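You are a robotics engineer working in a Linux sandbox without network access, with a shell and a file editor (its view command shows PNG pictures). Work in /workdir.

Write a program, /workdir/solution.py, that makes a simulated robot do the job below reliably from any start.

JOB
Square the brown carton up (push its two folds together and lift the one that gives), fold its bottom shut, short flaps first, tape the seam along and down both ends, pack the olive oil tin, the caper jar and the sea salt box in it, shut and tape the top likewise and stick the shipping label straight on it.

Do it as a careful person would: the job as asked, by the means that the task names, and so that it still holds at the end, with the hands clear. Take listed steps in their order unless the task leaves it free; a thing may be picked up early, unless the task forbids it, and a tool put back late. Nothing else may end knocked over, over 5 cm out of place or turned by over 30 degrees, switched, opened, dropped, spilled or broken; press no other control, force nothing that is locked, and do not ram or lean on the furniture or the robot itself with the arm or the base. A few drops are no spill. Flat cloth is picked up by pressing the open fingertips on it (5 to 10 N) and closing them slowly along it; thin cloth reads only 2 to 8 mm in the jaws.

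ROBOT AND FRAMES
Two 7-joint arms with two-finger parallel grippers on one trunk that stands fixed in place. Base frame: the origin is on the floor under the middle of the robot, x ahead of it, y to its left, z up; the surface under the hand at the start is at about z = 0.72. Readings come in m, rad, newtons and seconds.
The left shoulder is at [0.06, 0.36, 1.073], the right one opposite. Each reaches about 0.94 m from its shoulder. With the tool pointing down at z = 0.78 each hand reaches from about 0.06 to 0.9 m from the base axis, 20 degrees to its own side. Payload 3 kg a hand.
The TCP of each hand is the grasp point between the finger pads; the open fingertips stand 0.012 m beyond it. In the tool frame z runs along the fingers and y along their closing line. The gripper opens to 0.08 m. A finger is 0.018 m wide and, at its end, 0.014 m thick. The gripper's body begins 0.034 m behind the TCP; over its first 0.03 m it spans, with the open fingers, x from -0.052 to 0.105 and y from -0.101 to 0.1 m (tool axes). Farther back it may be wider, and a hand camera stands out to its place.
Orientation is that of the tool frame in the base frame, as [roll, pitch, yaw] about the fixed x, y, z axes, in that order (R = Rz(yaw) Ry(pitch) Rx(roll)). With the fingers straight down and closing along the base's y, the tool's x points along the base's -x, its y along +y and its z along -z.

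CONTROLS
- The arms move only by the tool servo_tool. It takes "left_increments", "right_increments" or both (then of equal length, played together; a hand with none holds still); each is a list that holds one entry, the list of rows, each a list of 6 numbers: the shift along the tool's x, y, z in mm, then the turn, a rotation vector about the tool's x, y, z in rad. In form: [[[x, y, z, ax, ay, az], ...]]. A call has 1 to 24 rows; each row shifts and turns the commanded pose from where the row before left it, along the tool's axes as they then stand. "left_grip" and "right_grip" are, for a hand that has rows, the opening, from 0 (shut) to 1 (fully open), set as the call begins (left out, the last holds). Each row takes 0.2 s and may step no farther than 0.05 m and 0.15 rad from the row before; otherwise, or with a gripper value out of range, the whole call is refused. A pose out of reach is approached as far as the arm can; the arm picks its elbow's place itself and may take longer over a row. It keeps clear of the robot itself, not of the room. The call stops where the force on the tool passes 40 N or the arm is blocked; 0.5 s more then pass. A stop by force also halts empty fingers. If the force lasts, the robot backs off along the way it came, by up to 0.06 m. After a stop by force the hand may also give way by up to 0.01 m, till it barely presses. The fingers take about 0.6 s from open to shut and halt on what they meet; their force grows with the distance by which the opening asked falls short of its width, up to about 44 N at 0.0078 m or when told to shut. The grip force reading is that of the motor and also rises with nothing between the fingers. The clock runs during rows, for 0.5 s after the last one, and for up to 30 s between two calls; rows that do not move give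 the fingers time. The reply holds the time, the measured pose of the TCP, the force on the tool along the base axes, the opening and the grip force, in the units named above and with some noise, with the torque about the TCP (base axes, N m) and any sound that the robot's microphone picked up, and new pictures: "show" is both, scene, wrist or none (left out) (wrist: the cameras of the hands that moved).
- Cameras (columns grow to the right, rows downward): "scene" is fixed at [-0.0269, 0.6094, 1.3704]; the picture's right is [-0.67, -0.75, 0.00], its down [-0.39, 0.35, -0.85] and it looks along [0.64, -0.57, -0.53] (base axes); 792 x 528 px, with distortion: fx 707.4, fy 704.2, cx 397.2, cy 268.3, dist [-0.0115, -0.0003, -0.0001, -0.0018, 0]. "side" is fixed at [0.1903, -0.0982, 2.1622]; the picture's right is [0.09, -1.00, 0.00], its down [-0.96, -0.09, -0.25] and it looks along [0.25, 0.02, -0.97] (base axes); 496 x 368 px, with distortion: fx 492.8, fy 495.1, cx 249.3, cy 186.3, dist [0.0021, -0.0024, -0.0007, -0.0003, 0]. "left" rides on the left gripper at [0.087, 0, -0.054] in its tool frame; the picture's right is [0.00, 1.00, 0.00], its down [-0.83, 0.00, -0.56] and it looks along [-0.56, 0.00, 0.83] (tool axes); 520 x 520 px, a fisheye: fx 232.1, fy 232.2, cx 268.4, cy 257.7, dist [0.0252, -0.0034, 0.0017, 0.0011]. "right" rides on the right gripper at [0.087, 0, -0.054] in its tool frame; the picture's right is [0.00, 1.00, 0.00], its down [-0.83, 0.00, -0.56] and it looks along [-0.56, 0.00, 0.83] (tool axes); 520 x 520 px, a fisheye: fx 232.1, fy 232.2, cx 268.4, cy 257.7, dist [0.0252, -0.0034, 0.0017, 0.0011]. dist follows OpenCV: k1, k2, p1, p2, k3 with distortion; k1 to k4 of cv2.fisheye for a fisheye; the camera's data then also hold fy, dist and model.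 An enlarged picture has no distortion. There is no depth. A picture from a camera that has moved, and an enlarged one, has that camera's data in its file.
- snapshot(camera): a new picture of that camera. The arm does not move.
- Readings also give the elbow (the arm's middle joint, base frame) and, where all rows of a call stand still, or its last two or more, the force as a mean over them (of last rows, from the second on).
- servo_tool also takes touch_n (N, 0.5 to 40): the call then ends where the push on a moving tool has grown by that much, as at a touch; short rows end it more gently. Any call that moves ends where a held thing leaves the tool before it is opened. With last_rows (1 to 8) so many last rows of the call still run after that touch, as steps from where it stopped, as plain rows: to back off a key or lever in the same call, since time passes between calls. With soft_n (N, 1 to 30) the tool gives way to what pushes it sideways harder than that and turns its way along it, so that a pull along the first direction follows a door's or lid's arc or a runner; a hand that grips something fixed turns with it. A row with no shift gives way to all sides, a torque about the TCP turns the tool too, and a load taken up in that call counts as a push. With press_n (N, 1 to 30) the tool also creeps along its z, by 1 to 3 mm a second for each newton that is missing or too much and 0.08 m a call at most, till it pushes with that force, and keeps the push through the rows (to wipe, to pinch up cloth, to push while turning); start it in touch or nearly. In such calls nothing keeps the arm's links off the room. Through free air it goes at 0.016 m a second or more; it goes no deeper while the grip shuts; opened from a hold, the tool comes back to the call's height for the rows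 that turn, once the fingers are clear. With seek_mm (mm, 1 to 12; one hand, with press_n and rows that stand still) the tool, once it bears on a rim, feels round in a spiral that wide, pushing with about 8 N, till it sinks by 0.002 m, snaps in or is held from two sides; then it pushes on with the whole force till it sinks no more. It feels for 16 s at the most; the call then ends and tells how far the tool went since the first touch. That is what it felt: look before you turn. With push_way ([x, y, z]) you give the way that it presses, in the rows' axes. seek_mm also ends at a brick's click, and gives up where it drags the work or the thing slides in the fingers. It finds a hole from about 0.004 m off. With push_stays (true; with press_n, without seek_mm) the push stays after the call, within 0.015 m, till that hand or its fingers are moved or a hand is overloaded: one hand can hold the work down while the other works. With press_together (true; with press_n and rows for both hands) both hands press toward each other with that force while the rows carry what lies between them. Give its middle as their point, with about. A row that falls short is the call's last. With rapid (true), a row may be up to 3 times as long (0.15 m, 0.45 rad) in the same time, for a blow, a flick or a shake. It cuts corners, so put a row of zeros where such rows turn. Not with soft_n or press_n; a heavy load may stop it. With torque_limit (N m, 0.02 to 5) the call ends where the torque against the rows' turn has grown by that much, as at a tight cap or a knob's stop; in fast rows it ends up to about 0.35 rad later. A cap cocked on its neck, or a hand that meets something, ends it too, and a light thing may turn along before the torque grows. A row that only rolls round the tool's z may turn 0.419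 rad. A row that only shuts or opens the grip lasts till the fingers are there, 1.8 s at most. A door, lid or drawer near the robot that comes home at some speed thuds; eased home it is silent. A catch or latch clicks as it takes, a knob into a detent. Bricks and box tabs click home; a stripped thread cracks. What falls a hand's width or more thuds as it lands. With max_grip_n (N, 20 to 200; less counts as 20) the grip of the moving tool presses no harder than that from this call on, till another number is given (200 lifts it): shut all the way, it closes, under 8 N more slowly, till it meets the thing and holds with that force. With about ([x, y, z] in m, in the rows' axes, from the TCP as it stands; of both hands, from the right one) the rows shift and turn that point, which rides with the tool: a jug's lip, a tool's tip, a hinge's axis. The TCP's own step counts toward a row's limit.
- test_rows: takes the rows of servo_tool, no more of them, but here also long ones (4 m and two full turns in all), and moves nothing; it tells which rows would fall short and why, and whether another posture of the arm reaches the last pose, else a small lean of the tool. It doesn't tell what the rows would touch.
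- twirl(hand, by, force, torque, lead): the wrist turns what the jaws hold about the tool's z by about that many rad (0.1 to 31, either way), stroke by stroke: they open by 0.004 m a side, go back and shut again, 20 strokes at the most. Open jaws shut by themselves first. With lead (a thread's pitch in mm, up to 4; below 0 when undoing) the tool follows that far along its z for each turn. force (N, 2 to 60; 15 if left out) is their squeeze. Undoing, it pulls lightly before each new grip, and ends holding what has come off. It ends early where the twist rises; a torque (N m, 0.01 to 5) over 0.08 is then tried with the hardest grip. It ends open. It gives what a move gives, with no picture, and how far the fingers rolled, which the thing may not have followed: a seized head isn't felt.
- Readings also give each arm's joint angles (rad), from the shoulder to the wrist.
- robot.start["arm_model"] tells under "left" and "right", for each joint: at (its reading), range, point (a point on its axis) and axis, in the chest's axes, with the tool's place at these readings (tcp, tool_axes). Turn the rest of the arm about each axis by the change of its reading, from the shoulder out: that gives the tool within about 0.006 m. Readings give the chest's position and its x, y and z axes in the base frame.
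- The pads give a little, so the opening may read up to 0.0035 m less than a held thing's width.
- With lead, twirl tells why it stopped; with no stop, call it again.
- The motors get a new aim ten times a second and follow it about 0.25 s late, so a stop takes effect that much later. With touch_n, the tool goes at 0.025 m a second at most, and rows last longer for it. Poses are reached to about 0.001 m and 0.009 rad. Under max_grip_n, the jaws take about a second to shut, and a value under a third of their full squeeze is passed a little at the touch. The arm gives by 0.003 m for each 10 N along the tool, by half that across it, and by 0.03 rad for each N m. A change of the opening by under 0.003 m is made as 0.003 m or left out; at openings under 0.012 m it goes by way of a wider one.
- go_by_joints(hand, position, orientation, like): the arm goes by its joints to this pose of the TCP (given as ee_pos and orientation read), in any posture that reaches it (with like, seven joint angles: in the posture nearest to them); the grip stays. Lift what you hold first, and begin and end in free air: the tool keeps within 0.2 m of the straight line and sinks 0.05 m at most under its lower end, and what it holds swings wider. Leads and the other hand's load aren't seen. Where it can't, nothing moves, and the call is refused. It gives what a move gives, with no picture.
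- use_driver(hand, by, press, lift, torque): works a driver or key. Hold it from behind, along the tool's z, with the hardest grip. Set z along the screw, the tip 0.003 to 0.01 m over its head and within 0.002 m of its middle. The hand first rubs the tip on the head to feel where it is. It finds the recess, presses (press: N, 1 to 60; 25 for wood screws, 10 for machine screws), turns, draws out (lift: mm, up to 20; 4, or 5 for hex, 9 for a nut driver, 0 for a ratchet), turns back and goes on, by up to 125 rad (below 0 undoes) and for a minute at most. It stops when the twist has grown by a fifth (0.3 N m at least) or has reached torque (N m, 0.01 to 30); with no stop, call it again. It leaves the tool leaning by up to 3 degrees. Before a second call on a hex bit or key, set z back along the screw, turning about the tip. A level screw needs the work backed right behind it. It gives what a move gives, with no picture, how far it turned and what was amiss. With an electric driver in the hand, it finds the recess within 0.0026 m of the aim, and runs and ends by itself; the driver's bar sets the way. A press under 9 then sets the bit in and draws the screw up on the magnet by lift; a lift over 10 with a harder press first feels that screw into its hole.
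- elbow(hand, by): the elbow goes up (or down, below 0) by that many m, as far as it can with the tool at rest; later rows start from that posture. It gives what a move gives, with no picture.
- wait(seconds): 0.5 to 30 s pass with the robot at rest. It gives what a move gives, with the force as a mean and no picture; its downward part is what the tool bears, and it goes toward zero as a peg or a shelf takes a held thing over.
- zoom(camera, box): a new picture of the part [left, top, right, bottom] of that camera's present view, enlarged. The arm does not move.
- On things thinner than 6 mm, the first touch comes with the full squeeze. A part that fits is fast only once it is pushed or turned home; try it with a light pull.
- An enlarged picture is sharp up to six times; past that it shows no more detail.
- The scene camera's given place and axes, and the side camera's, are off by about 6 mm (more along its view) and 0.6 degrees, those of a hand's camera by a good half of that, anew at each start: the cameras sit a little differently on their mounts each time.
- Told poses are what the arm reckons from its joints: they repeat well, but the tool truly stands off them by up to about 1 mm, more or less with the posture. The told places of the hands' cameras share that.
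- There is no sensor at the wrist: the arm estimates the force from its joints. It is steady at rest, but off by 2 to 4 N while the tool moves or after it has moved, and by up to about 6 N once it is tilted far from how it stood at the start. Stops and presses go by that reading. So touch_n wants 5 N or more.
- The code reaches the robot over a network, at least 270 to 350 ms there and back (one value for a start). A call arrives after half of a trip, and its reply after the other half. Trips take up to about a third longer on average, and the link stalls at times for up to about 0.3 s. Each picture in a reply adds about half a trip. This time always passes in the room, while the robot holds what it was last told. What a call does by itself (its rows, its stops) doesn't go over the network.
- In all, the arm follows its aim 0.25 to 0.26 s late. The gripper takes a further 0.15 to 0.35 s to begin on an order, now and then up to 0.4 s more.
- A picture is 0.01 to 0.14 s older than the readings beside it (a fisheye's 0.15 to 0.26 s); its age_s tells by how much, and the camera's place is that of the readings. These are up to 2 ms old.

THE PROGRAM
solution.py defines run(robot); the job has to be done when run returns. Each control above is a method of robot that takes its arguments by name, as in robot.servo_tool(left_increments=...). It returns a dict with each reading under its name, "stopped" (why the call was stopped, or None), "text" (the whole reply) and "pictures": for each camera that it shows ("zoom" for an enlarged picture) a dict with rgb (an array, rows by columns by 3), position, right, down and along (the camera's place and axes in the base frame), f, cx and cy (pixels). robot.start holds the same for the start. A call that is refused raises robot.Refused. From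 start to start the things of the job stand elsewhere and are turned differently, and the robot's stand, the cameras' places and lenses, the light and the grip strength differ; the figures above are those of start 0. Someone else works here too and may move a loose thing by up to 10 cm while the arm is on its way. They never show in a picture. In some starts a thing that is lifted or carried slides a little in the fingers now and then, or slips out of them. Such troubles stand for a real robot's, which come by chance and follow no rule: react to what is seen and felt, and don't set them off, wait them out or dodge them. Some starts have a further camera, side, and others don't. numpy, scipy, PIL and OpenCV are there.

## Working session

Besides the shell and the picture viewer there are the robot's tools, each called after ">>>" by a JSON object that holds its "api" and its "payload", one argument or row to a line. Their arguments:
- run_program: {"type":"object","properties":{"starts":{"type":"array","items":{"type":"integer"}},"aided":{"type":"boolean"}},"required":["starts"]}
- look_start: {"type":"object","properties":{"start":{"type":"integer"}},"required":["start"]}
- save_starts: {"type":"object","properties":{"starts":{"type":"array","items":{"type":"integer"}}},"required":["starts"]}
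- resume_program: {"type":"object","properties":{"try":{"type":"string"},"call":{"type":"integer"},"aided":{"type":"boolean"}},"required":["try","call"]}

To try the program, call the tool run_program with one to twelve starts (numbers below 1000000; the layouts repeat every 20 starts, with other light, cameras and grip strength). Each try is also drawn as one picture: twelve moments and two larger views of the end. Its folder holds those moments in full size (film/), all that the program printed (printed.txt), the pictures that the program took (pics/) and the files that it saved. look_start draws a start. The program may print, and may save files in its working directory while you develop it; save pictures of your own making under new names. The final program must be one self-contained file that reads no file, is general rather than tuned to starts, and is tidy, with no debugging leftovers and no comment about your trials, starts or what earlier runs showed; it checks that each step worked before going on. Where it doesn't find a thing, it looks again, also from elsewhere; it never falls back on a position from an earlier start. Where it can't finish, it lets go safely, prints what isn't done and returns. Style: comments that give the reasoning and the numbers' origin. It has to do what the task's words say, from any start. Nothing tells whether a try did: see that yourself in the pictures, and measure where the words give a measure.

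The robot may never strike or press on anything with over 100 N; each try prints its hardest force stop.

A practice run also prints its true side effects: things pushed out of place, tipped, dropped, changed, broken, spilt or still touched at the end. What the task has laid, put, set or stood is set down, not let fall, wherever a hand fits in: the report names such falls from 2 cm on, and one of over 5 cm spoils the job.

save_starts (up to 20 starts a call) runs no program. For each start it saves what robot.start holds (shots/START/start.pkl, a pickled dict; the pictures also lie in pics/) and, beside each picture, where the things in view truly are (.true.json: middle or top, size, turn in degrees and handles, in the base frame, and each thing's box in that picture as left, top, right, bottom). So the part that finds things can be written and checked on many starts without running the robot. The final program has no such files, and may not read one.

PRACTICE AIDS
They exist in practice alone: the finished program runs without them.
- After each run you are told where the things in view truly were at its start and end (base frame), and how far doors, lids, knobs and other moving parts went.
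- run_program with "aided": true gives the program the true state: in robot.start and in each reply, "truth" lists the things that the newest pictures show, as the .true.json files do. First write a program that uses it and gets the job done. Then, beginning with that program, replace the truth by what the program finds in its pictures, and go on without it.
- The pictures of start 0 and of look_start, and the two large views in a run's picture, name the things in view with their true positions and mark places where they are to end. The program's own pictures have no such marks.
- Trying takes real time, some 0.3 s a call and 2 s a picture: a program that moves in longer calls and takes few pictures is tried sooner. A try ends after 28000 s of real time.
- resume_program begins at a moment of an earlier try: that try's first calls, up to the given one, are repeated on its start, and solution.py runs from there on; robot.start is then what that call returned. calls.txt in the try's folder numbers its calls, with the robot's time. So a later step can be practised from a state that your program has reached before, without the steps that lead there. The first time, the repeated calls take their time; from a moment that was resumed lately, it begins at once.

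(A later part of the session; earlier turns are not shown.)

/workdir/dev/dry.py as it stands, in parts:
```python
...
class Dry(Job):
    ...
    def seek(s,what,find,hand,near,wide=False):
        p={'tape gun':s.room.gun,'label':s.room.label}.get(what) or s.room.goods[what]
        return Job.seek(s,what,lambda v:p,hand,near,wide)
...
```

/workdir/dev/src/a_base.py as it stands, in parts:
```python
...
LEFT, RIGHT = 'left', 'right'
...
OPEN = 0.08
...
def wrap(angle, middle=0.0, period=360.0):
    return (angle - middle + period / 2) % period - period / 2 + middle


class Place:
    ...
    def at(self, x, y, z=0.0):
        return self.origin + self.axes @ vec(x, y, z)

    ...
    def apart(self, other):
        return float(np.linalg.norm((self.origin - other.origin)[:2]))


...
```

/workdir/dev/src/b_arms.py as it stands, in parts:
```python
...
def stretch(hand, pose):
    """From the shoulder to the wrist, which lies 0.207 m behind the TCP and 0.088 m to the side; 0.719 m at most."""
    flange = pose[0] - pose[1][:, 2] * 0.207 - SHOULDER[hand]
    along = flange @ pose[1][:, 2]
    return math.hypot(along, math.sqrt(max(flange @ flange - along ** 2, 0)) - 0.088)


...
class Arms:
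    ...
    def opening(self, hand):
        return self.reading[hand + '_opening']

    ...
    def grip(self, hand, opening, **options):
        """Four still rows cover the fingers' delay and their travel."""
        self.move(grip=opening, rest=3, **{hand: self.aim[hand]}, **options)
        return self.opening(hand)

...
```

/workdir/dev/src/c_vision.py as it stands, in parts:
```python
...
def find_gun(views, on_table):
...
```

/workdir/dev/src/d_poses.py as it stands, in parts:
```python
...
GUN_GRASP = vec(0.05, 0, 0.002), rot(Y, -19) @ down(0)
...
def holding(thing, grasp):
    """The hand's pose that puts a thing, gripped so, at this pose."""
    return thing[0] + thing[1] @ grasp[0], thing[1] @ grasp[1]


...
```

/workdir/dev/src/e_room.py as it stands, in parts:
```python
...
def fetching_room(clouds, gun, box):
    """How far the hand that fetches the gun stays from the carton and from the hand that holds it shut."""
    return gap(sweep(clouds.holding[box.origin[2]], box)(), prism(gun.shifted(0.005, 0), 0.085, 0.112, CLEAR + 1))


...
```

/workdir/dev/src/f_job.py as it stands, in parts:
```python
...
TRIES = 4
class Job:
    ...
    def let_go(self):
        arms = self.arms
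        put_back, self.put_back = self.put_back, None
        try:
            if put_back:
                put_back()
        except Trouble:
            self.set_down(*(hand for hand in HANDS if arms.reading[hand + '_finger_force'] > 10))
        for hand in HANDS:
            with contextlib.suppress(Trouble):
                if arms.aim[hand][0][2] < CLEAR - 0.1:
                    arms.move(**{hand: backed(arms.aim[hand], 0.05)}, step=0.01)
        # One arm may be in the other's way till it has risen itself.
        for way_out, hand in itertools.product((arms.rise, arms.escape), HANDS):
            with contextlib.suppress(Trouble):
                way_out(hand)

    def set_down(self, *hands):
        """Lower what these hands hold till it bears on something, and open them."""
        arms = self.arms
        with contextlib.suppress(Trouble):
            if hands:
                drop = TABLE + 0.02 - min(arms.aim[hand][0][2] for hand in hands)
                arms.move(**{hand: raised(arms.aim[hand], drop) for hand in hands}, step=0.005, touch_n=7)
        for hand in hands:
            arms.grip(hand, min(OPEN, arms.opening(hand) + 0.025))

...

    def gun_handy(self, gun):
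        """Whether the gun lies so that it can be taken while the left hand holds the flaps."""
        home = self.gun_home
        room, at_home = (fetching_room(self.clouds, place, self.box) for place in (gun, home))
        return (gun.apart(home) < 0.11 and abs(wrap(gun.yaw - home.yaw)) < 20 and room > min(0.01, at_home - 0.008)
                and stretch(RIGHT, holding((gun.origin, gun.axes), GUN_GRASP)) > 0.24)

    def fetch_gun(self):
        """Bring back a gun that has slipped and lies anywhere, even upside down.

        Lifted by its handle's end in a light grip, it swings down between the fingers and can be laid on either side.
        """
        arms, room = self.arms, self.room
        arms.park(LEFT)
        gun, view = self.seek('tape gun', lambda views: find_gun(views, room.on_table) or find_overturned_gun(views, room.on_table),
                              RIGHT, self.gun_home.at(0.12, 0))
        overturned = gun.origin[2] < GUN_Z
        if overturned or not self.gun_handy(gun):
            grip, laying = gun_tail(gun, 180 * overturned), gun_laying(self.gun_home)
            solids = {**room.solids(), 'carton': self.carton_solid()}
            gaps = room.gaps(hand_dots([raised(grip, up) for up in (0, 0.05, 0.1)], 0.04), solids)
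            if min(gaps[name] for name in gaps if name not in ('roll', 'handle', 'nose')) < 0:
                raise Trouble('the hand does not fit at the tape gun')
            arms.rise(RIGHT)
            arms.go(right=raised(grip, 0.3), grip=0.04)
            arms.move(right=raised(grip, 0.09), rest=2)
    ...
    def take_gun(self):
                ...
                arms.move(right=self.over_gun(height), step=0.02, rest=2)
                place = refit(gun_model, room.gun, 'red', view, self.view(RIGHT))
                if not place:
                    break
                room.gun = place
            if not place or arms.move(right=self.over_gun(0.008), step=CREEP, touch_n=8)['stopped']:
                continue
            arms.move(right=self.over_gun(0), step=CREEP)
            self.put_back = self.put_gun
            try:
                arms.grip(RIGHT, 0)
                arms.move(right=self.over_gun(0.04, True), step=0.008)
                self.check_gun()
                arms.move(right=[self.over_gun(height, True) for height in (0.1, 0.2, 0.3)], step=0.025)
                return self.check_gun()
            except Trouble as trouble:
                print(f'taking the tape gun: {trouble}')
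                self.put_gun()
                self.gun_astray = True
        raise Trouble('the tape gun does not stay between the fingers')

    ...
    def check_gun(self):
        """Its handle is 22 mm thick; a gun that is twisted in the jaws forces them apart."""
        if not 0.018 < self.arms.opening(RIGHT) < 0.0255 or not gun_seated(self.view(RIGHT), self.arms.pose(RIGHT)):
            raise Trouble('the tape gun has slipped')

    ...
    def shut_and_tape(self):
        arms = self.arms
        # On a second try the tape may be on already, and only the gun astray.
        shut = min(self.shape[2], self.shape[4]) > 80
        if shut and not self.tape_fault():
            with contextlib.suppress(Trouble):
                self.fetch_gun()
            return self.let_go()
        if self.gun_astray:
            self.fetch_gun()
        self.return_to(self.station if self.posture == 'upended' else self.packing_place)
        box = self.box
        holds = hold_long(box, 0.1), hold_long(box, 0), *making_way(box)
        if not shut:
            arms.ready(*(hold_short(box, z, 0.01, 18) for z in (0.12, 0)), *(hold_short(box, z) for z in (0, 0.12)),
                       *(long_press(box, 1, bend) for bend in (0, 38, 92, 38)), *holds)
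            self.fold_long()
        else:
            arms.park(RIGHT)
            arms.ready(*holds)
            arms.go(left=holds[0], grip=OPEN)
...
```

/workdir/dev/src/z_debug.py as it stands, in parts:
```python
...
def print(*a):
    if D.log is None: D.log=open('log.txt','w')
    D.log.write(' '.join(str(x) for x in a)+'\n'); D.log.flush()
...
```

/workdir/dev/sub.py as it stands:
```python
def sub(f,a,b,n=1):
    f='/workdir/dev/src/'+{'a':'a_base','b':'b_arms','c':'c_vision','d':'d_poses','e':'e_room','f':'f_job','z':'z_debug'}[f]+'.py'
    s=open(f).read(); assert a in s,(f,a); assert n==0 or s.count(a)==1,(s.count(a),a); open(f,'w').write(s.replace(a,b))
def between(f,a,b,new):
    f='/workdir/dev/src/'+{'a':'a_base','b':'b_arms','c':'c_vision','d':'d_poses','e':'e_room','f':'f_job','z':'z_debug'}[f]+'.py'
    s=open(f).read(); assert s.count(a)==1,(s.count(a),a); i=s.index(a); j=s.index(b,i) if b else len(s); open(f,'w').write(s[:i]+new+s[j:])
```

```bash
cd /workdir/dev; cat B; cat src/z_debug.py; cat G; grep -n "def gun_tail" -A32 src/d_poses.py
```

```text
#!/usr/bin/env python3
"""B [run_dir_prefix stage] [last=N] [extra.py]: build the debug solution.py (optionally resuming at a stage)"""
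import sys,glob,pickle,base64,zlib,os
src=''.join(open(f).read() for f in sorted(glob.glob('/workdir/dev/src/[a-fz]_*.py')))
a=[x for x in sys.argv[1:] if not x.startswith('last=') and not x.endswith('.py')]
for x in sys.argv[1:]:
    if x.startswith('last='): src+=f'\nLAST={x[5:]}\n'
    if x.endswith('.py'): src+='\n'+open('/workdir/dev/'+x).read()
if a:
    d=glob.glob(f'/workdir/runs/{a[0]}*')[0]; raw=open(f'{d}/state{a[1]}.pkl','rb').read()
    src+=f'\nRESUME={base64.b64encode(zlib.compress(raw))!r}\n'; print('resume',os.path.basename(d),'call',pickle.loads(raw)['n'])
compile(src,'s','exec'); open('/workdir/solution.py','w').write(src)

# ================================================================ DEV ONLY
import sys, json, pickle, base64, traceback, time, zlib
np.set_printoptions(precision=1, suppress=True, linewidth=200)
class D: log=None; n=0; truth={}; first={}; pics=0; last=[]; t0=0
def print(*a):
    if D.log is None: D.log=open('log.txt','w')
    D.log.write(' '.join(str(x) for x in a)+'\n'); D.log.flush()
def fm(v,k=0): return '('+','.join(f'{x:.{k}f}' for x in v)+')'
def fp(p): return 'None' if p is None else ('(%.0f,%.0f,%.1f)'%(p.origin[0]*1000,p.origin[1]*1000,p.yaw) if isinstance(p,Place) else str(p))
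def enc(o):
    if isinstance(o,(Place,Eye,Room)): return {'__c':type(o).__name__,**{k:enc(v) for k,v in vars(o).items()}}
    if isinstance(o,dict): return {k:enc(v) for k,v in o.items()}
    if type(o) in (list,tuple): return type(o)(enc(v) for v in o)
    if isinstance(o,np.ndarray) and o.size>3000: return o.astype(np.float16)
    return o
def dec(o):
    if isinstance(o,dict) and '__c' in o:
        x=object.__new__(globals()[o['__c']]); vars(x).update({k:dec(v) for k,v in o.items() if k!='__c'}); return x
    if isinstance(o,dict): return {k:dec(v) for k,v in o.items()}
    if type(o) in (list,tuple): return type(o)(dec(v) for v in o)
    if isinstance(o,np.ndarray) and o.dtype==np.float16: return o.astype(float)
    return o
_call=Arms.call
def call(self,control,**kw):
    D.n+=1
    try: r=_call(self,control,**kw)
    except Trouble as t: D.n-=1; print('  REFUSED',str(t)[:200]); raise
    for t in r.get('truth',[]) or []: D.truth[t['name']]=t
    ex=[l for l in r['text'].split('\n') if l and not l.startswith(('stops so far','clock','left_','right_','chest','camera','picture')) and 'joints allow' not in l and 'every row' not in l]
    if control in('snapshot','zoom'): ex=[l for l in ex if l.startswith('heard')]
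    ex=[l for l in ex if set(l[6:].replace(',',' ').split())!={'rip'}]
    if ex: print(f'  #{D.n}',control[:5],' | '.join(ex)[:260])
    if 'left_ee_pos' in r:
        with open('q.txt','a') as f:
            f.write(f"{D.n} {r['clock']:.0f} {control[:5]} "+' '.join(f"{h[0].upper()}{fm(np.array(r[h+'_ee_pos'])*1000)} F{fm(r[h+'_contact_force'])} o{r[h+'_opening']*1000:.1f} q{fm(r[h+'_joint angles'],2)}" for h in HANDS)+'\n')
        for h in HANDS:
            if np.linalg.norm(r[h+'_contact_force'])>26: print(f'  #{D.n} FORCE',h,fm(r[h+'_contact_force']))
    return r
Arms.call=call
_view=Job.view
def view(self,hand):
    old=D.truth; D.truth={}
    v=_view(self,hand); name=f'v{D.n:03d}{hand[0]}'; v.name=name; v.truth=D.truth; D.truth={**old,**D.truth}
    cv2.imwrite(name+'.png',v.picture['rgb'][...,::-1])
    json.dump({**{k:np.asarray(x).tolist() for k,x in v.picture.items() if k!='rgb'},'hand':hand,'mount':v.eye.mount.tolist(),'cast':v.eye.cast.tolist(),'level':v.eye.table_level,'truth':v.truth},open(name+'.json','w'))
    for n,t in v.truth.items():
        if n in (*GOODS,'red tape gun','brown carton') and 'centre' in t:
            if n in D.first and math.dist(D.first[n],t['centre'])>0.006 and n!='brown carton': print(f'  #{D.n} moved {n} {fm(np.array(D.first[n])*1000)}->{fm(np.array(t["centre"])*1000)} yaw{t["yaw"]} tilt{t["tilt"]}')
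            D.first[n]=t['centre']
    return v
Job.view=view
def carton_error(blocks,yaw,T,lying):
    walls=blocks[::3]; mid=walls[:,0]+walls[:,1:].sum(1)/2; es=[]
    for n in ('brown carton','brown carton back wall','brown carton left wall','brown carton right wall'):
        if n in T:
            d=mid-T[n]['centre']; es.append(d[np.argmin(np.linalg.norm(d,axis=1))])
    s='e'+fm(np.mean(es,0)*1000,1)+'max%.1f'%(np.linalg.norm(es,axis=1).max()*1000) if es else ''
    if 'brown carton' in T: s+=' dyaw%.1f'%wrap(yaw-T['brown carton']['yaw'],period=90)
    return s+' '+' '.join(''.join(w[0] if w!='back' else 'k' for w in k.split()[2:])+f"={T[k]['now']:.0f}" for k in sorted(T) if 'now' in T[k] and 'carton' in k and abs(T[k]['now'])>2.5 and 'back wall' not in k and 'right wall' not in k)
_locate=Job.locate
def locate(self,posture,guess,views):
    numbers,agree=_locate(self,posture,guess,views); T={k:t for v in views for k,t in v.truth.items()}
    with open('fits.txt','a') as f: f.write(json.dumps([[k for k,p in POSTURES.items() if p is posture][0],list(guess),[v.name for v in views],list(numbers),agree])+'\n')
    print(f'  #{D.n} see {fp(Place(*numbers[:3]))} d{fm((numbers-guess)[:2]*1000)} {fm(numbers[3:])} a{agree:.2f}',carton_error(posture.model(numbers),numbers[2],T,False))
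    return numbers,agree
Job.locate=locate
def thing_error(p,n):
    t=D.truth.get(n)
    if not p or not t or 'centre' not in t: return ''
    off={'red tape gun':('handles',7,0),'shipping label':('centre',0,90)}.get(n,('centre',0,0)); c=t[off[0]]; c=c[0] if off[0]=='handles' else c
    e=Place(c[0],c[1],t['yaw']+off[2]).local(p.origin)*1000
    return 'e(%.1f,%.1f,%.1f)'%(e[0]-off[1]+5.5*(n==TIN),e[1],0 if n==JAR else wrap(p.yaw-t['yaw']-off[2],period=360 if n in(TIN,'red tape gun') else 180))
def logged(name,thing=None):
    f=globals()[name]
    def g(*a,**k):
        t=time.process_time(); r=f(*a,**k); t=time.process_time()-t
        if isinstance(r,Plan): print(f'  {name} {fp(r.choice)} {r.blocking or ""} {t:.1f}s')
        else: n=thing or a[0]; print(f'  {name} {n[-3:]} {fp(r)}',thing_error(r,n))
        return r
    g.__name__=name; globals()[name]=g
for _n in [n for n in globals() if n.startswith('plan_')]+['find_good']: logged(_n)
_refit=refit
def refit(model,place,tint,a,b):
    ag=fit(model,place.numbers,(0.005,0.005,4),[b],tint); r=_refit(model,place,tint,a,b); n='red tape gun' if tint=='red' else tint if isinstance(tint,str) else SALT; print('  refit',b.name,fp(r),thing_error(r,n),'a%.2f d%.1f'%(ag[1],Place(*ag[0]).apart(place)*1000)); return r
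logged('find_gun','red tape gun'); logged('find_overturned_gun','red tape gun'); logged('find_label','shipping label')
_cover=tape_cover
def tape_cover(box,views):
    r=_cover(box,views); print('  tape',fm(r,3),views[0].name); return r
_bare=bare_share
_check=Job.check_carton
def check_carton(self,*hands):
    global fit
    f=fit
    def g(model,guess,spread,views,*a,**k):
        n,agree=f(model,guess,spread,views,*a,**k); print('  hover',views[0].name,fm((n-guess)[:2]*1000,1),'%.1f a%.2f b%.2f'%(n[2]-guess[2],agree,_bare(model(guess),views))); return n,agree
    fit=g
    try: _check(self,*hands)
    finally: fit=f
Job.check_carton=check_carton
_lot=Job.label_on_top
def label_on_top(self):
    l=_lot(self); t=D.truth.get('shipping label',{})
    print('  label',l and (fm(self.box.local(l.origin)[:2]*1000,1),round(wrap(l.yaw-self.box.yaw,period=180),1)),t and 'true '+fm(self.box.local(t['centre'])*1000,1)+' %.0f tilt %s'%(wrap(t['yaw']+90-self.box.yaw,period=180),t['tilt'])); return l
Job.label_on_top=label_on_top
def gun_state(job,tag):
    t=[t for t in job.arms.call('snapshot',camera='scene').get('truth',[]) or [] if t['name']=='red tape gun']
    if t and 'handles' in t[0]:
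        p,R=job.arms.pose(RIGHT); A=R@GUN_GRASP[1].T; o=p-A@GUN_GRASP[0]; r=job.arms.reading
        print('  gun',tag,'handle',fm(A.T@(t[0]['handles'][0]-o)*1000-(7,0,0),1),'centre',fm(A.T@(t[0]['centre']-o)*1000,1),'ff%.0f o%.1f'%(r['right_finger_force'],r['right_opening']*1000))
_roll=Job.roll_tape
def roll_tape(self):
    gun_state(self,'lifted')
    try: _roll(self)
    finally: gun_state(self,'after')
Job.roll_tape=roll_tape
_do=Job.let_go
def let_go(self):
    if sys.exc_info()[2] is None: return _do(self)
    D.pics+=1; print(f'  TROUBLE{D.pics} #{D.n}',''.join(f'{f.name}:{f.lineno} ' for f in traceback.extract_tb(sys.exc_info()[2])[1:]))
    for c in ('scene',*HANDS):
        r=self.arms.call('snapshot',camera=c); cv2.imwrite(f'y{D.pics}_{c}.png',r['pictures'][c]['rgb'][...,::-1])
    _do(self)
Job.let_go=let_go
def run(robot):
    job=Job(robot); first=0
    if 'RESUME' in globals():
        S=pickle.loads(zlib.decompress(base64.b64decode(RESUME))); first=S['k']; D.n+=S['n']; vars(job).update(dec(S['job'])); job.arms.aim=S['aim']; job.gun_home=job.gun_home or job.room.gun
        if 9<=first<=11: job.see_carton()
    try:
        for k,(name,step) in enumerate(job.steps()):
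            if k<first: continue
            if k>=globals().get('LAST',99): break
            pickle.dump(dict(k=k,n=D.n,aim=job.arms.aim,job=enc({a:v for a,v in vars(job).items() if a not in('arms','clouds','last_views')})),open(f'state{k}.pkl','wb'))
            print(f"[{k}] {name} #{D.n} t{job.arms.reading['clock']:.0f}")
            job.do(name,step)
            if k==0:
                print('  cal',carton_error(job.carton_blocks(),job.box.yaw,D.truth,True),[fm(e.mount*1000,1) for e in job.eyes.values()],fp(job.box))
        print('DONE',f"t{job.arms.reading['clock']:.0f}")
    except Exception as e:
        print('FAILED',f'#{D.n}',repr(e)[:300]); print(''.join(f'{f.name}:{f.lineno} ' for f in traceback.extract_tb(e.__traceback__)))
        for c in ('scene',*HANDS): cv2.imwrite(f'z_{c}.png',robot.snapshot(camera=c)['pictures'][c]['rgb'][...,::-1])
#!/usr/bin/env python3
"""G run [starts..] [-s stage] : condensed logs (only troubles and unusual lines)"""
import sys,glob,re
a=sys.argv[1:]; run=a[0]; ks=a[1:]
for d in sorted(glob.glob(f'/workdir/runs/{int(run):03d}_*'),key=lambda d:int(d.split('start')[1])):
    if ks and d.split('start')[1] not in ks: continue
    print('==',d[14:]); stage=''; seen=set()
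    for l in open(d+'/log.txt'):
        l=l.rstrip()
        if l.startswith('['): stage=l.split(']')[0]+'] '+l.split()[-2]; continue
        if re.match(r'\s+(#\d+ see|hover|find_|plan_|cal |refit)',l):
            m=re.search(r'hover.* a([\d.]+)',l)
            if not (m and float(m.group(1))<0.45) and 'None' not in l: continue
        if re.search(r'heard: (rip|snap|,| )*$',l) or 'test_' in l: continue
        key=re.sub(r'[-\d.#]+','',l)
        if key in seen and 'tape (' not in l and 'moved' not in l: continue
        seen.add(key)
        if stage: print(stage); stage=''
        print(l[:200])
224:def gun_tail(gun, turn=0):
225-    """The hand at the end of the gun's handle; with a turn of 180 its camera is over the gun."""
226-    return gun.at(-0.045, 0), gun.axes @ rot(Y, -15) @ down(turn)
227-
228-
229-def gun_laying(gun):
230-    """The way that lays a hanging gun down round its nose, 0.285 m from the fingers.
231-
232-    Friction lets it hang up to 19 degrees off plumb, so the hand leans by twice that to get the nose ahead.
233-    """
234-    return [(gun.at(0.24, 0, -0.015 * math.cos(math.radians(tilt))) + gun.axes @ rot(Y, -tilt) @ Z * 0.285,
235-             gun.axes @ rot(Y, -np.interp(tilt, [30, 60], [40, 15])) @ down(0)) for tilt in range(20, 91, 5)]
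236-
237-
238-def top_grip(place, z, lean, roll=0):
239-    """The fingertips at the height z over a place, closing across its x, the camera toward +x."""
240-    turn = place.axes @ rot(X, roll) @ rot(Y, lean) @ frame(-Z, X)
241-    return place.level(z).origin - turn[:, 2] * TIP, turn
242-
243-
244-def label_pinch(place, x, y, z, pitch=35):
245-    """The left hand's fingertips at a point of the place, pointing along its x and pitched down."""
246-    turn = place.axes @ rot(Y, pitch) @ frame(X, Y)
247-    return place.at(x, y, z) - turn[:, 2] * TIP, turn
248-
249-
250-def label_way(label):
251-    """The hand's way to the label's near end, and back with the label.
252-
253-    Pinched 20 mm in at a pitch of 35 degrees, its end bends up by 12 mm.
254-    """
255-    def at(x, z):
256-        return label_pinch(label, x - LABEL_L / 2 + 0.02, 0, z + 0.012)
```

```bash
cd /workdir/dev; cat src/b_arms.py
```

```text
# ---------------------------------------------------------------- the arms

EASY_YAW = {LEFT: -80, RIGHT: 60}           # the middle of each wrist's range over the table
CLEAR = 1.1                                 # a TCP this high clears everything on the table
FAST, SLOW, CREEP = 0.045, 0.014, 0.004     # m a row; a hard thing met at SLOW takes some 60 N


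def lean_of(turn):
    """The shortest turn that takes fingers pointing down to where these point."""
    axis = np.cross(-Z, turn[:, 2])
    sine = np.linalg.norm(axis)
    return axis * (math.atan2(sine, -turn[2, 2]) / sine if sine > 1e-9 else 0)


def yaw_of(hand, turn):
    level = Rotation.from_rotvec(-lean_of(turn)).as_matrix() @ turn @ down(0).T
    return wrap(math.degrees(math.atan2(level[1, 0], level[0, 0])), EASY_YAW[hand])


def route(hand, start, end, step=math.inf):
    """Poses from start to end that turn the wrist the way round that its joint allows."""
    yaws, leans = [yaw_of(hand, pose[1]) for pose in (start, end)], [lean_of(pose[1]) for pose in (start, end)]
    turning = abs(yaws[1] - yaws[0]) + math.degrees(np.linalg.norm(leans[1] - leans[0]))
    count = int(max(turning / 7.5, math.dist(start[0], end[0]) / step)) + 1
    return [(start[0] + (end[0] - start[0]) * k,
             Rotation.from_rotvec(leans[0] + (leans[1] - leans[0]) * k).as_matrix()
             @ down(yaws[0] + (yaws[1] - yaws[0]) * k)) for k in np.linspace(0, 1, count + 1)[1:]]


def easy_posture(hand, pose):
    """About the joint angles that reach the pose with the elbow up.

    The arms pick their own postures and drift toward their limits, so they return to this between steps.
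    """
    x, y, _ = pose[0] - pose[1][:, 2] * 0.207 - SHOULDER[hand]
    bearing = math.atan2(y, x)
    return [-SIDE[hand] * bearing, 0, 0, 2, 0, 1.1, SIDE[hand] * (math.radians(yaw_of(hand, pose[1])) - bearing)]


# With the gun the right elbow is swung outward, or the forearm would meet the carton and the other arm.
# This is what that adds to the easy posture, by the arm's model.
WIDE = vec(-1.9, 0.8, 1.9, 0.5, -1, -0.3, 0.7)


def stretch(hand, pose):
    """From the shoulder to the wrist, which lies 0.207 m behind the TCP and 0.088 m to the side; 0.719 m at most."""
    flange = pose[0] - pose[1][:, 2] * 0.207 - SHOULDER[hand]
    along = flange @ pose[1][:, 2]
    return math.hypot(along, math.sqrt(max(flange @ flange - along ** 2, 0)) - 0.088)


def within_reach(hand, pose):
    """The last joint turns 164 degrees either way from a hand yawed by 45 degrees."""
    x, y, _ = pose[0] - pose[1][:, 2] * 0.207 - SHOULDER[hand]
    return stretch(hand, pose) < 0.7 and abs(yaw_of(hand, pose[1]) - math.degrees(math.atan2(y, x)) + 45 * SIDE[hand]) < 155


def elbow_room(hand, point):
    """How much nearer to the shoulder an upright hand could be and still rise: the elbow folds no more at 0.3 m."""
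    return float(np.linalg.norm((point - SHOULDER[hand])[:2])) - 0.3


def way_up(hand, pose):
    """Straight up to the clear height, but in or out where the arm's reach ends."""
    limit, way = max(stretch(hand, pose), 0.7), []
    inward = unit((SHOULDER[hand] - pose[0]) * (1, 1, 0)) * 0.003
    for z in np.linspace(pose[0][2], CLEAR, int((CLEAR - pose[0][2]) / FAST) + 2)[1:]:
        pose = raised(pose, z - pose[0][2])
        while stretch(hand, pose) > limit:
            pose = moved(pose, inward)
        while stretch(hand, pose) < 0.225:
            pose = moved(pose, -inward)
        way.append(pose)
    return way


class Chain:
    """An arm's joints, to foresee its postures: by its readings it follows a tool's way with the least joint motion."""

    def __init__(self, model, chest):
        self.at, self.range, self.axes = np.array(model['at']), np.array(model['range']), unit(model['axis'])
        self.points, self.tool = np.array(model['point']) + chest, (np.array(model['tcp']) + chest, np.array(model['tool_axes']).T)

    def step(self, postures, pose):
        """For each row of joint angles: the least change toward the pose, how far off that is, and the joints' least leverage.

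        A radian of the tool's turn counts as 0.3 m.
        """
        turn, shift, points, axes = np.eye(3), np.zeros((len(postures), 3)), [], []
        for point, axis, angles in zip(self.points, self.axes, (postures - self.at).T):
            points.append(turn @ point + shift)
            turn = turn @ Rotation.from_rotvec(np.outer(angles, axis)).as_matrix()
            axes.append(turn @ axis)
            shift = points[-1] - turn @ point
        position, axes = turn @ self.tool[0] + shift, np.stack(axes, 1)
        off = np.hstack([pose[0] - position, 0.3 * Rotation.from_matrix(pose[1] @ (turn @ self.tool[1]).swapaxes(1, 2)).as_rotvec()])
        effects = np.concatenate([np.cross(axes, position[:, None] - np.stack(points, 1)), 0.3 * axes], 2)
        square = effects.swapaxes(1, 2) @ effects + 1e-4 * np.eye(6)
        change = effects @ np.linalg.solve(square, off[..., None])
        return change[..., 0], np.linalg.norm(off, axis=1), np.sqrt(np.linalg.eigvalsh(square)[:, 0])

    def follow(self, postures, poses):
        """The postures at the first pose, and how near each then comes to a joint's end or to a dead point."""
        first, room = None, np.inf
        for pose in poses:
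            for _ in range(30 if first is None else 8):
                change, off, leverage = self.step(postures, pose)
                if off.max() < 0.001:
                    break
                postures = postures + change * 0.1 / np.abs(change).max(1, keepdims=True).clip(0.1)
            spare = np.hstack([postures - self.range[:, 0], self.range[:, 1] - postures, leverage[:, None] / 0.25]).min(1)
            first, room = postures if first is None else first, np.minimum(room, np.where(off < 0.01, spare, -1))
        return first, room


# Changes of posture that about keep the hand in place: the elbow swings round the line from the shoulder to the wrist.
SWERVES = np.array([(shoulder, lean, -shoulder, 0, wrist, 0, -wrist) for shoulder, lean, wrist
                    in itertools.product(sorted(np.linspace(-1.6, 1.6, 17), key=abs), (0, 0.5, -0.5), (0, 1, -1))])


class Arms:
    """Moves the hands through poses of the base frame and keeps the last readings."""

    def __init__(self, robot):
        self.robot, self.reading, self.heard, self.wide = robot, {}, '', False
        self.call('wait', seconds=0.5)
        self.aim = {hand: self.pose(hand) for hand in HANDS}
        self.left_chain = Chain(robot.start['arm_model'][LEFT], np.array(self.reading['chest position']))

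    def call(self, control, **arguments):
        try:
            reply = getattr(self.robot, control)(**arguments)
        except self.robot.Refused as refusal:
            raise Trouble(f'{control} was refused: {refusal}') from None
        self.reading.update(reply)
        self.heard += ''.join(line for line in reply['text'].splitlines() if line.startswith('heard'))
        return reply

    def pose(self, hand):
        return (np.array(self.reading[hand + '_ee_pos']),
                Rotation.from_euler('xyz', self.reading[hand + '_orientation']).as_matrix())

    def opening(self, hand):
        return self.reading[hand + '_opening']

    def force(self, hand):
        return np.array(self.reading[hand + '_contact_force'])

    def rows(self, hand, poses):
        return [[[*map(float, a[1].T @ (b[0] - a[0]) * 1000), *map(float, Rotation.from_matrix(a[1].T @ b[1]).as_rotvec())]
                 for a, b in zip([self.aim[hand], *poses], poses)]]

    def can(self, hand, poses):
        """Whether the arm would get through these poses, 24 at most."""
        return 'fall short' not in self.call('test_rows', **{hand + '_increments': self.rows(hand, poses)})['text']

    def move(self, step=FAST, turn=0.14, grip=None, rest=0, **options):
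        """Take left and/or right through a pose or a list of poses, in straight lines and in step.

        step and turn limit a row, grip is the opening of the moving hands and rest adds still rows.
        """
        ways = {hand: options.pop(hand) for hand in HANDS if hand in options}
        ways = {hand: [self.aim[hand], *(way if isinstance(way, list) else [way])] for hand, way in ways.items()}
        legs = max(len(way) for way in ways.values())
        paths = {hand: [] for hand in ways}
        for leg in range(1, legs):
            spans = {}
            for hand, way in ways.items():
                start, end = way[min(leg - 1, len(way) - 1)], way[min(leg, len(way) - 1)]
                spans[hand] = start, end[0] - start[0], Rotation.from_matrix(start[1].T @ end[1]).as_rotvec()
            count = max(1, *(math.ceil(max(np.linalg.norm(shift) / step, np.linalg.norm(twist) / turn) - 1e-6)
                             for _, shift, twist in spans.values()))
            for hand, (start, shift, twist) in spans.items():
                paths[hand] += [(start[0] + shift * k, start[1] @ Rotation.from_rotvec(twist * k).as_matrix())
                                for k in np.arange(1, count + 1) / count]
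        paths = {hand: path + path[-1:] * rest for hand, path in paths.items()}
        total = max(len(path) for path in paths.values())
        for first in range(0, total, 24):
            arguments = dict(options)
            for hand, path in paths.items():
                arguments[hand + '_increments'] = self.rows(hand, path[first:first + 24])
                if grip is not None:
                    arguments[hand + '_grip'] = min(1.0, grip / OPEN)
            reply = self.call('servo_tool', **arguments)
            short = 'out of reach' in reply['text']
            for hand, path in paths.items():
                # After a stop or a row that fell short the robot goes on from where it is.
                self.aim[hand] = self.pose(hand) if reply['stopped'] or short else path[first:first + 24][-1]
            if short or (reply['stopped'] and 'touch_n' not in options):
                raise Trouble(reply['stopped'] or 'a pose was out of reach')
            if reply['stopped']:
                break
        return reply

    def go(self, **options):
        """Like move, for long ways through free air."""
        for hand in HANDS:
            if hand in options:
                poses = options[hand] if isinstance(options[hand], list) else [options[hand]]
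                options[hand] = [p for a, b in zip([self.aim[hand], *poses], poses) for p in route(hand, a, b)]
        return self.move(**options)

    def both(self, poses, values, **options):
        """Move the left hand through poses(1, value) and the right through poses(-1, value)."""
        return self.move(**{hand: [poses(SIDE[hand], value) for value in values] for hand in HANDS}, **options)

    def grip(self, hand, opening, **options):
        """Four still rows cover the fingers' delay and their travel."""
        self.move(grip=opening, rest=3, **{hand: self.aim[hand]}, **options)
        return self.opening(hand)

    def rise(self, *hands):
        low = {hand: way_up(hand, self.aim[hand]) for hand in hands if self.aim[hand][0][2] < CLEAR - 0.02}
        if low:
            self.move(**low)

    def by_joints(self, hand, pose, like):
        try:
            self.call('go_by_joints', hand=hand, position=[*map(float, pose[0])], like=[*map(float, like)],
                      orientation=[*map(float, Rotation.from_matrix(pose[1]).as_euler('xyz'))])
            self.aim[hand] = self.pose(hand)
        except Trouble:
            self.go(**{hand: pose})

    def escape(self, hand):
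        """Rise; an arm that is held by its joints' ends does so with its hand turning upright."""
        try:
            self.rise(hand)
        except Trouble:
            upright = way_up(hand, (self.aim[hand][0], down(yaw_of(hand, self.aim[hand][1]))))[-1]
            self.by_joints(hand, upright, self.reading[hand + '_joint angles'])

    def ease(self, hand, pose, wide=False):
        """Go to a high pose in an easy posture. The right elbow swings out or back far from the other arm."""
        self.rise(hand)
        if hand == RIGHT and wide != self.wide:
            aside, self.wide = (vec(0.56, -0.6, CLEAR), down(0)), wide
            self.by_joints(hand, aside, easy_posture(hand, aside))
        self.by_joints(hand, pose, easy_posture(hand, pose) + WIDE * wide)

    def ready(self, *poses):
        """The left arm works across the robot and leaning back, where it can run into its joints' ends.

        So before it goes through these poses and up again, it takes the nearest posture from which it stays 0.2 rad off them.
        """
        self.rise(LEFT)
        way, present = [self.aim[LEFT]], np.array(self.reading['left_joint angles'])
        for pose in (*poses, *way_up(LEFT, poses[-1])):
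            way += route(LEFT, way[-1], pose, 0.03)
        starts, room = self.left_chain.follow(present + SWERVES, way)
        # Small differences grow where two axes line up, so a posture is only as good as the worst within 0.25 rad of it.
        apart = np.linalg.norm(starts - starts[:, None], axis=2)
        best = np.argmax(np.where(apart < 0.25, room, 0.2).clip(-0.3, 0.2).min(1) - 0.04 * apart[0])
        if best:
            self.by_joints(LEFT, self.aim[LEFT], starts[best])

    def park(self, hand):
        """Out of the other arm's way."""
        self.ease(hand, (vec(0.45, 0.25, CLEAR), down(-60)) if hand == LEFT else (vec(0.45, -0.65, CLEAR), down(20)))
```

```bash
cd /workdir/dev; cp -r src src_bak8; cat > /tmp/e.py <<'E'
from sub import *
sub('f',"arms.grip(hand, min(OPEN, arms.opening(hand) + 0.025))","arms.grip(hand, min(OPEN, arms.opening(hand) + 0.025), max_grip_n=200)")
between('f',"    def gun_handy(self, gun):","    def fetch_gun(self):",'''    def gun_handy(self, gun):
        """Whether the gun lies so that it can be taken while the left hand holds the flaps: about as well as at its home."""
        home = self.gun_home
        room, room_at_home = (fetching_room(self.clouds, place, self.box) for place in (gun, home))
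        reach, reach_at_home = (stretch(RIGHT, holding((place.origin, place.axes), GUN_GRASP)) for place in (gun, home))
        return (gun.apart(home) < 0.11 and abs(wrap(gun.yaw - home.yaw)) < 20
                and room > min(0.01, room_at_home - 0.008) and reach > min(0.24, reach_at_home - 0.008))

''')
sub('f',"        if overturned or not self.gun_handy(gun):","        if overturned or not self.gun_handy(gun) or gun.apart(self.gun_home) > 0.04:")
sub('f',"""        arms, room = self.arms, self.room
        self.gun_astray = True
        for _ in range(TRIES):
            gun, view = self.seek('tape gun', lambda views: find_gun(views, room.on_table), RIGHT, room.gun.at(0.08, 0), True)
""","""        arms, room = self.arms, self.room
        self.gun_astray, home = True, None
        for _ in range(TRIES):
            gun, view = self.seek('tape gun', lambda views: find_gun(views, room.on_table), RIGHT, room.gun.at(0.08, 0), True)
""")
sub('f',"""            self.put_back = self.put_gun
            try:""","""            # It goes back to where it was first taken from, wherever a slip has left it meanwhile.
            self.gun_home = home = home or room.gun
            self.put_back = self.put_gun
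            try:""")
sub('f',"""                return self.check_gun()
""","""                self.check_gun()
                room.gun = home
                return
""")
sub('f',"""            with contextlib.suppress(Trouble):
                self.fetch_gun()
            return self.let_go()
""","""            try:
                self.fetch_gun()
            except Trouble as trouble:
                print(f'The tape gun is not back in its place: {trouble}')
                self.let_go()
            return
""")
E
PYTHONPATH=. python /tmp/e.py; cat sub.py | head -20; ./B; (timeout 560 python dry.py "[0]" 2>&1 | tail -40)
```

```text
def sub(f,a,b,n=1):
    f='/workdir/dev/src/'+{'a':'a_base','b':'b_arms','c':'c_vision','d':'d_poses','e':'e_room','f':'f_job','z':'z_debug'}[f]+'.py'
    s=open(f).read(); assert a in s,(f,a); assert n==0 or s.count(a)==1,(s.count(a),a); open(f,'w').write(s.replace(a,b))
def between(f,a,b,new):
    f='/workdir/dev/src/'+{'a':'a_base','b':'b_arms','c':'c_vision','d':'d_poses','e':'e_room','f':'f_job','z':'z_debug'}[f]+'.py'
    s=open(f).read(); assert s.count(a)==1,(s.count(a),a); i=s.index(a); j=s.index(b,i) if b else len(s); open(f,'w').write(s[:i]+new+s[j:])
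1:square:1904 r limit 18/0:1 8/0:3 7/0:5 n=3 j4 [ 0.  -0.1 -0.1  3.   0.1  0.2 -1.5]
1:square:1905 r limit 18/0:0 8/0:3 7/0:4 n=3 j4 [-0.  -0.2 -0.1  3.  -0.1  0.3 -1.4]
1:square:1907 r limit 18/0:0 8/0:0 7/0:4 17/0:5 n=4 j4 [ 0.  -0.4 -0.3  3.  -0.2  0.5 -1.4]
1:views_round:1636 r limit 8/0:6 n=1 j4 [ 0.2 -0.7  0.   3.   0.   0.8 -1.1]
1:hover:1713 gap 12/0:6 n=1 cheek/cheek
1:slide_flat:1877 gap 15/0:9 n=1 cheek/cheek
1:slide_flat:1879 gap 15/0:9 n=1 cheek/cheek
1:slide_flat:1880 gap 15/0:5 n=1 cheek/cheek
1:slide_flat:1881 gap 15/0:5 n=1 cheek/cheek
1:views_round:1636 gap 15/0:9 n=1 cheek/cheek
1:hover:1713 r limit 18/0:2 n=1 j4 [ 0.1 -0.1 -0.1  3.   0.5  0.3 -1.8]
1:square:1898 r limit 18/0:6 n=1 j4 [ 0.2 -0.  -0.1  3.   0.7  0.2 -2. ]
2:tip_over:1944 gap 11/0:31 n=1 l6/sh
2:hover:1713 l limit 15/0:1 17/0:1 n=2 j2 [-0.8 -1.7  2.2  1.9  1.6 -0.5 -1.2]
2:tip_over:1941 l limit 15/0:1 17/0:1 n=2 j2 [-0.8 -1.7  2.2  1.9  1.5 -0.5 -1.2]
2:pinch_flap:1915 l limit 15/0:1 17/0:1 n=2 j2 [-0.9 -1.7  2.2  1.9  1.4 -0.6 -1.2]
2:tip_over:1944 l limit 18/0:0 15/0:1 17/0:2 n=3 j3 [-2.1 -0.6  2.9  1.4  0.5  1.  -1.2]
2:tip_over:1946 l limit 18/0:0 n=1 j3 [-2.1 -0.7  2.9  1.4  0.6  0.9 -1.2]
2:tip_over:1948 l limit 18/0:0 n=1 j3 [-2.1 -0.7  2.9  1.4  0.6  0.9 -1.2]
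2:tip_over:1949 l limit 18/0:1 n=1 j3 [-2.1 -0.7  2.9  1.4  0.6  0.9 -1.2]
2:views_round:1636 l limit 18/0:4 n=1 j3 [-2.1 -0.6  2.8  1.4  0.5  1.  -1.2]
5:roll_tape:2285 l limit 10/0:1 n=1 j7 [ 1.   0.1 -0.3  2.5 -2.   0.   2.1]
7:hover:1713 l limit 10/0:2 n=1 j4 [ 1.1 -1.  -0.5  3.  -1.5  0.4  0.1]
7:tip_over:1944 gap 16/0:22 n=1 l6/sh
9:take:1779 l limit 8/0:5 n=1 j4 [ 0.9 -0.8 -0.3  3.  -0.2  1.   0.2]
13:fold_top_short:2095 gap 16/0:4 7/0:22 11/0:22 9/0:22 n=4 cheek/sh
13:fold_top_short:2096 gap 16/0:4 9/0:21 7/0:22 11/0:22 n=4 cheek/sh
13:fold_top_short:2097 gap 16/0:4 9/0:21 7/0:22 11/0:22 n=4 cheek/sh
13:fold_top_short:2098 gap 16/0:27 n=1 cheek/sh
14:roll_tape:2284 l limit 0/0:2 n=1 j1 [ 2.8 -0.8 -2.1  2.3 -2.   0.5  1.5]
14:roll_tape:2285 l limit 0/0:0 n=1 j1 [ 2.9 -0.8 -2.1  2.2 -2.1  0.5  1.5]
14:roll_tape:2300 l limit 0/0:2 n=1 j1 [ 2.8 -0.8 -2.   2.3 -2.   0.5  1.5]
14:fold_long:2137 gap 16/0:31 n=1 l6/sh
```

```bash
cd /workdir/dev; sed -n 1,200p dry.py | tail -50; ls /workdir/runs | tail -14; grep -v " see \|hover" /workdir/runs/079_start104/log.txt | tail -22 | cut -c1-200
```

```text
        s.play(k,True)
        for h in HANDS:
            if h+'_grip' in k: s.open[h]=k[h+'_grip']*OPEN or (0.022 if h==RIGHT else 0.001)
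        return s.reply()
    def test_rows(s,**k): return s.reply('fall short' if s.play(k,False)>0.003 else '')
    def go_by_joints(s,hand,position,orientation,like):
        pose=np.array(position),Rotation.from_euler('xyz',orientation).as_matrix(); q=nr(hand,pose,np.array(like))
        if q is None: s.note('REFUSED',0,str(pose[0].round(2))); raise s.Refused('no')
        q0=s.q[hand]; s.q[hand],s.cmd[hand]=q,pose
        g=min(aik.gap(*[{**s.q,hand:q0+(q-q0)*t}[h] for h in HANDS]) for t in (.25,.5,.75,1))
        if g[0]<0.012: s.note('jgap',g[0]*1000,g[1])
        return s.reply()
lies_in=lambda *a:False; refit=lambda model,place,*a:place; spout_ahead=lambda p,v:p; tape_cover=lambda *a:(1,.06,.06); gun_seated=lambda *a:True
class Dry(Job):
    def view(s,h): return None
    def check_carton(s,*h): pass
    def check_flap(s): pass
    def check_held(s,n): pass
    def see_carton(s,hands=HANDS,views=None):
        corners=dots(s.carton_blocks(),1)
        if not views: s.views_round(vec(*corners.mean(0)[:2],np.clip(corners[:,2].max(),TABLE+0.05,RIM_UPENDED)),hands)
        n=s.rng.normal(size=3)*s.noise*(1 if s.arms.robot.stage in(2,4,6,7) or s.shape[0]>50 else 0.3*(s.posture!='lying'))
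        s.box=Place(*(s.box.numbers+n*(.006,.006,2)),s.box.origin[2])
    def seek(s,what,find,hand,near,wide=False):
        p={'tape gun':s.room.gun,'label':s.room.label}.get(what) or s.room.goods[what]
        return Job.seek(s,what,lambda v:p,hand,near,wide)
    def label_on_top(s):
        s.see_carton(); return s.box if s.labelled else None
    def lay_label(s): Job.lay_label(s); s.labelled=True
    def survey(s):
        r=ROOMS[s.i]; s.room=room=Room(*r['edges']); s.gun_home=room.gun=Place(*r['gun'],GUN_Z); room.label=Place(*r['label'],LABEL_Z); room.leaflet=r['leaflet']
        room.goods={n:Place(*p) for n,p in r['goods'].items()}; s.expect('lying',Place(*r['flat']),[2]); s.see_carton()
        bottom,top=plan_bottom(room,CL),plan_top(room,CL); s.station,s.packing_place=bottom.choice,top.choice
        plans=bottom,top,plan_short_flaps(room,CL,s.station),plan_clamping(room,CL,s.station); s.wanted=np.vstack([p.points for p in plans if p.choice])
def one(a,watch=None,last=99):
    i,seed=a; robot=Fake(); robot.watch=watch; j=Dry(robot); j.i=i; j.rng=np.random.default_rng(seed*100+i); j.noise=float(seed>0); j.labelled=False; end=''
    for k,(name,st) in enumerate(j.steps()[:last]):
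        robot.stage=k
        try: st()
        except Trouble as t: end=f'   FAIL {k} {t}'; break
    return i,seed,robot.notes,end,fp(j.station)+fp(j.packing_place)
if __name__=='__main__':
    np.set_printoptions(linewidth=200,suppress=True)
    seeds=eval(sys.argv[1]); ks=[int(x) for x in sys.argv[2:]] or range(20); by={}
    with Pool(2) as p:
        for i,seed,notes,end,st in p.imap(one,[(i,s) for s in seeds for i in ks]):
            if end: print(i,seed,st,end)
            for (w,kind),(v,x) in notes.items(): by.setdefault((w,kind),[]).append((v,i,seed,x))
    for (w,kind),l in sorted(by.items(),key=lambda x:int(x[0][0].split(':')[0])):
        l.sort(); print(w,kind,' '.join(f'{i}/{s}:{v:.0f}' for v,i,s,x in l[:7]),f'n={len(l)}',l[0][3])
077_start8
078_start3
079_start100
079_start103
079_start104
079_start107
079_start108
079_start109
079_start110
079_start111
079_start112
079_start114
079_start115
079_start116
  #174 moved red tape gun (594,-363,749)->(637,-251,747) yaw-98.0 tilt175
  #183 moved red tape gun (637,-251,747)->(643,-250,747) yaw-99.0 tilt176
  find_gun gun None 
  find_gun gun None 
  find_gun gun None 
  find_gun gun None 
shutting and taping the bottom: the tape gun is nowhere to be seen
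  TROUBLE3 #199 shut_and_tape:2209 take_gun:2100 seek:1603 
  find_gun gun None 
  find_gun gun None 
  find_gun gun None 
  find_gun gun None 
shutting and taping the bottom: the tape gun is nowhere to be seen
  TROUBLE4 #228 shut_and_tape:2209 take_gun:2100 seek:1603 
  find_gun gun None 
  find_gun gun None 
  find_gun gun None 
  find_gun gun None 
shutting and taping the bottom: the tape gun is nowhere to be seen
  TROUBLE5 #258 shut_and_tape:2209 take_gun:2100 seek:1603 
FAILED #263 Trouble('shutting and taping the bottom failed 4 times')
run:2432 do:1545 
```

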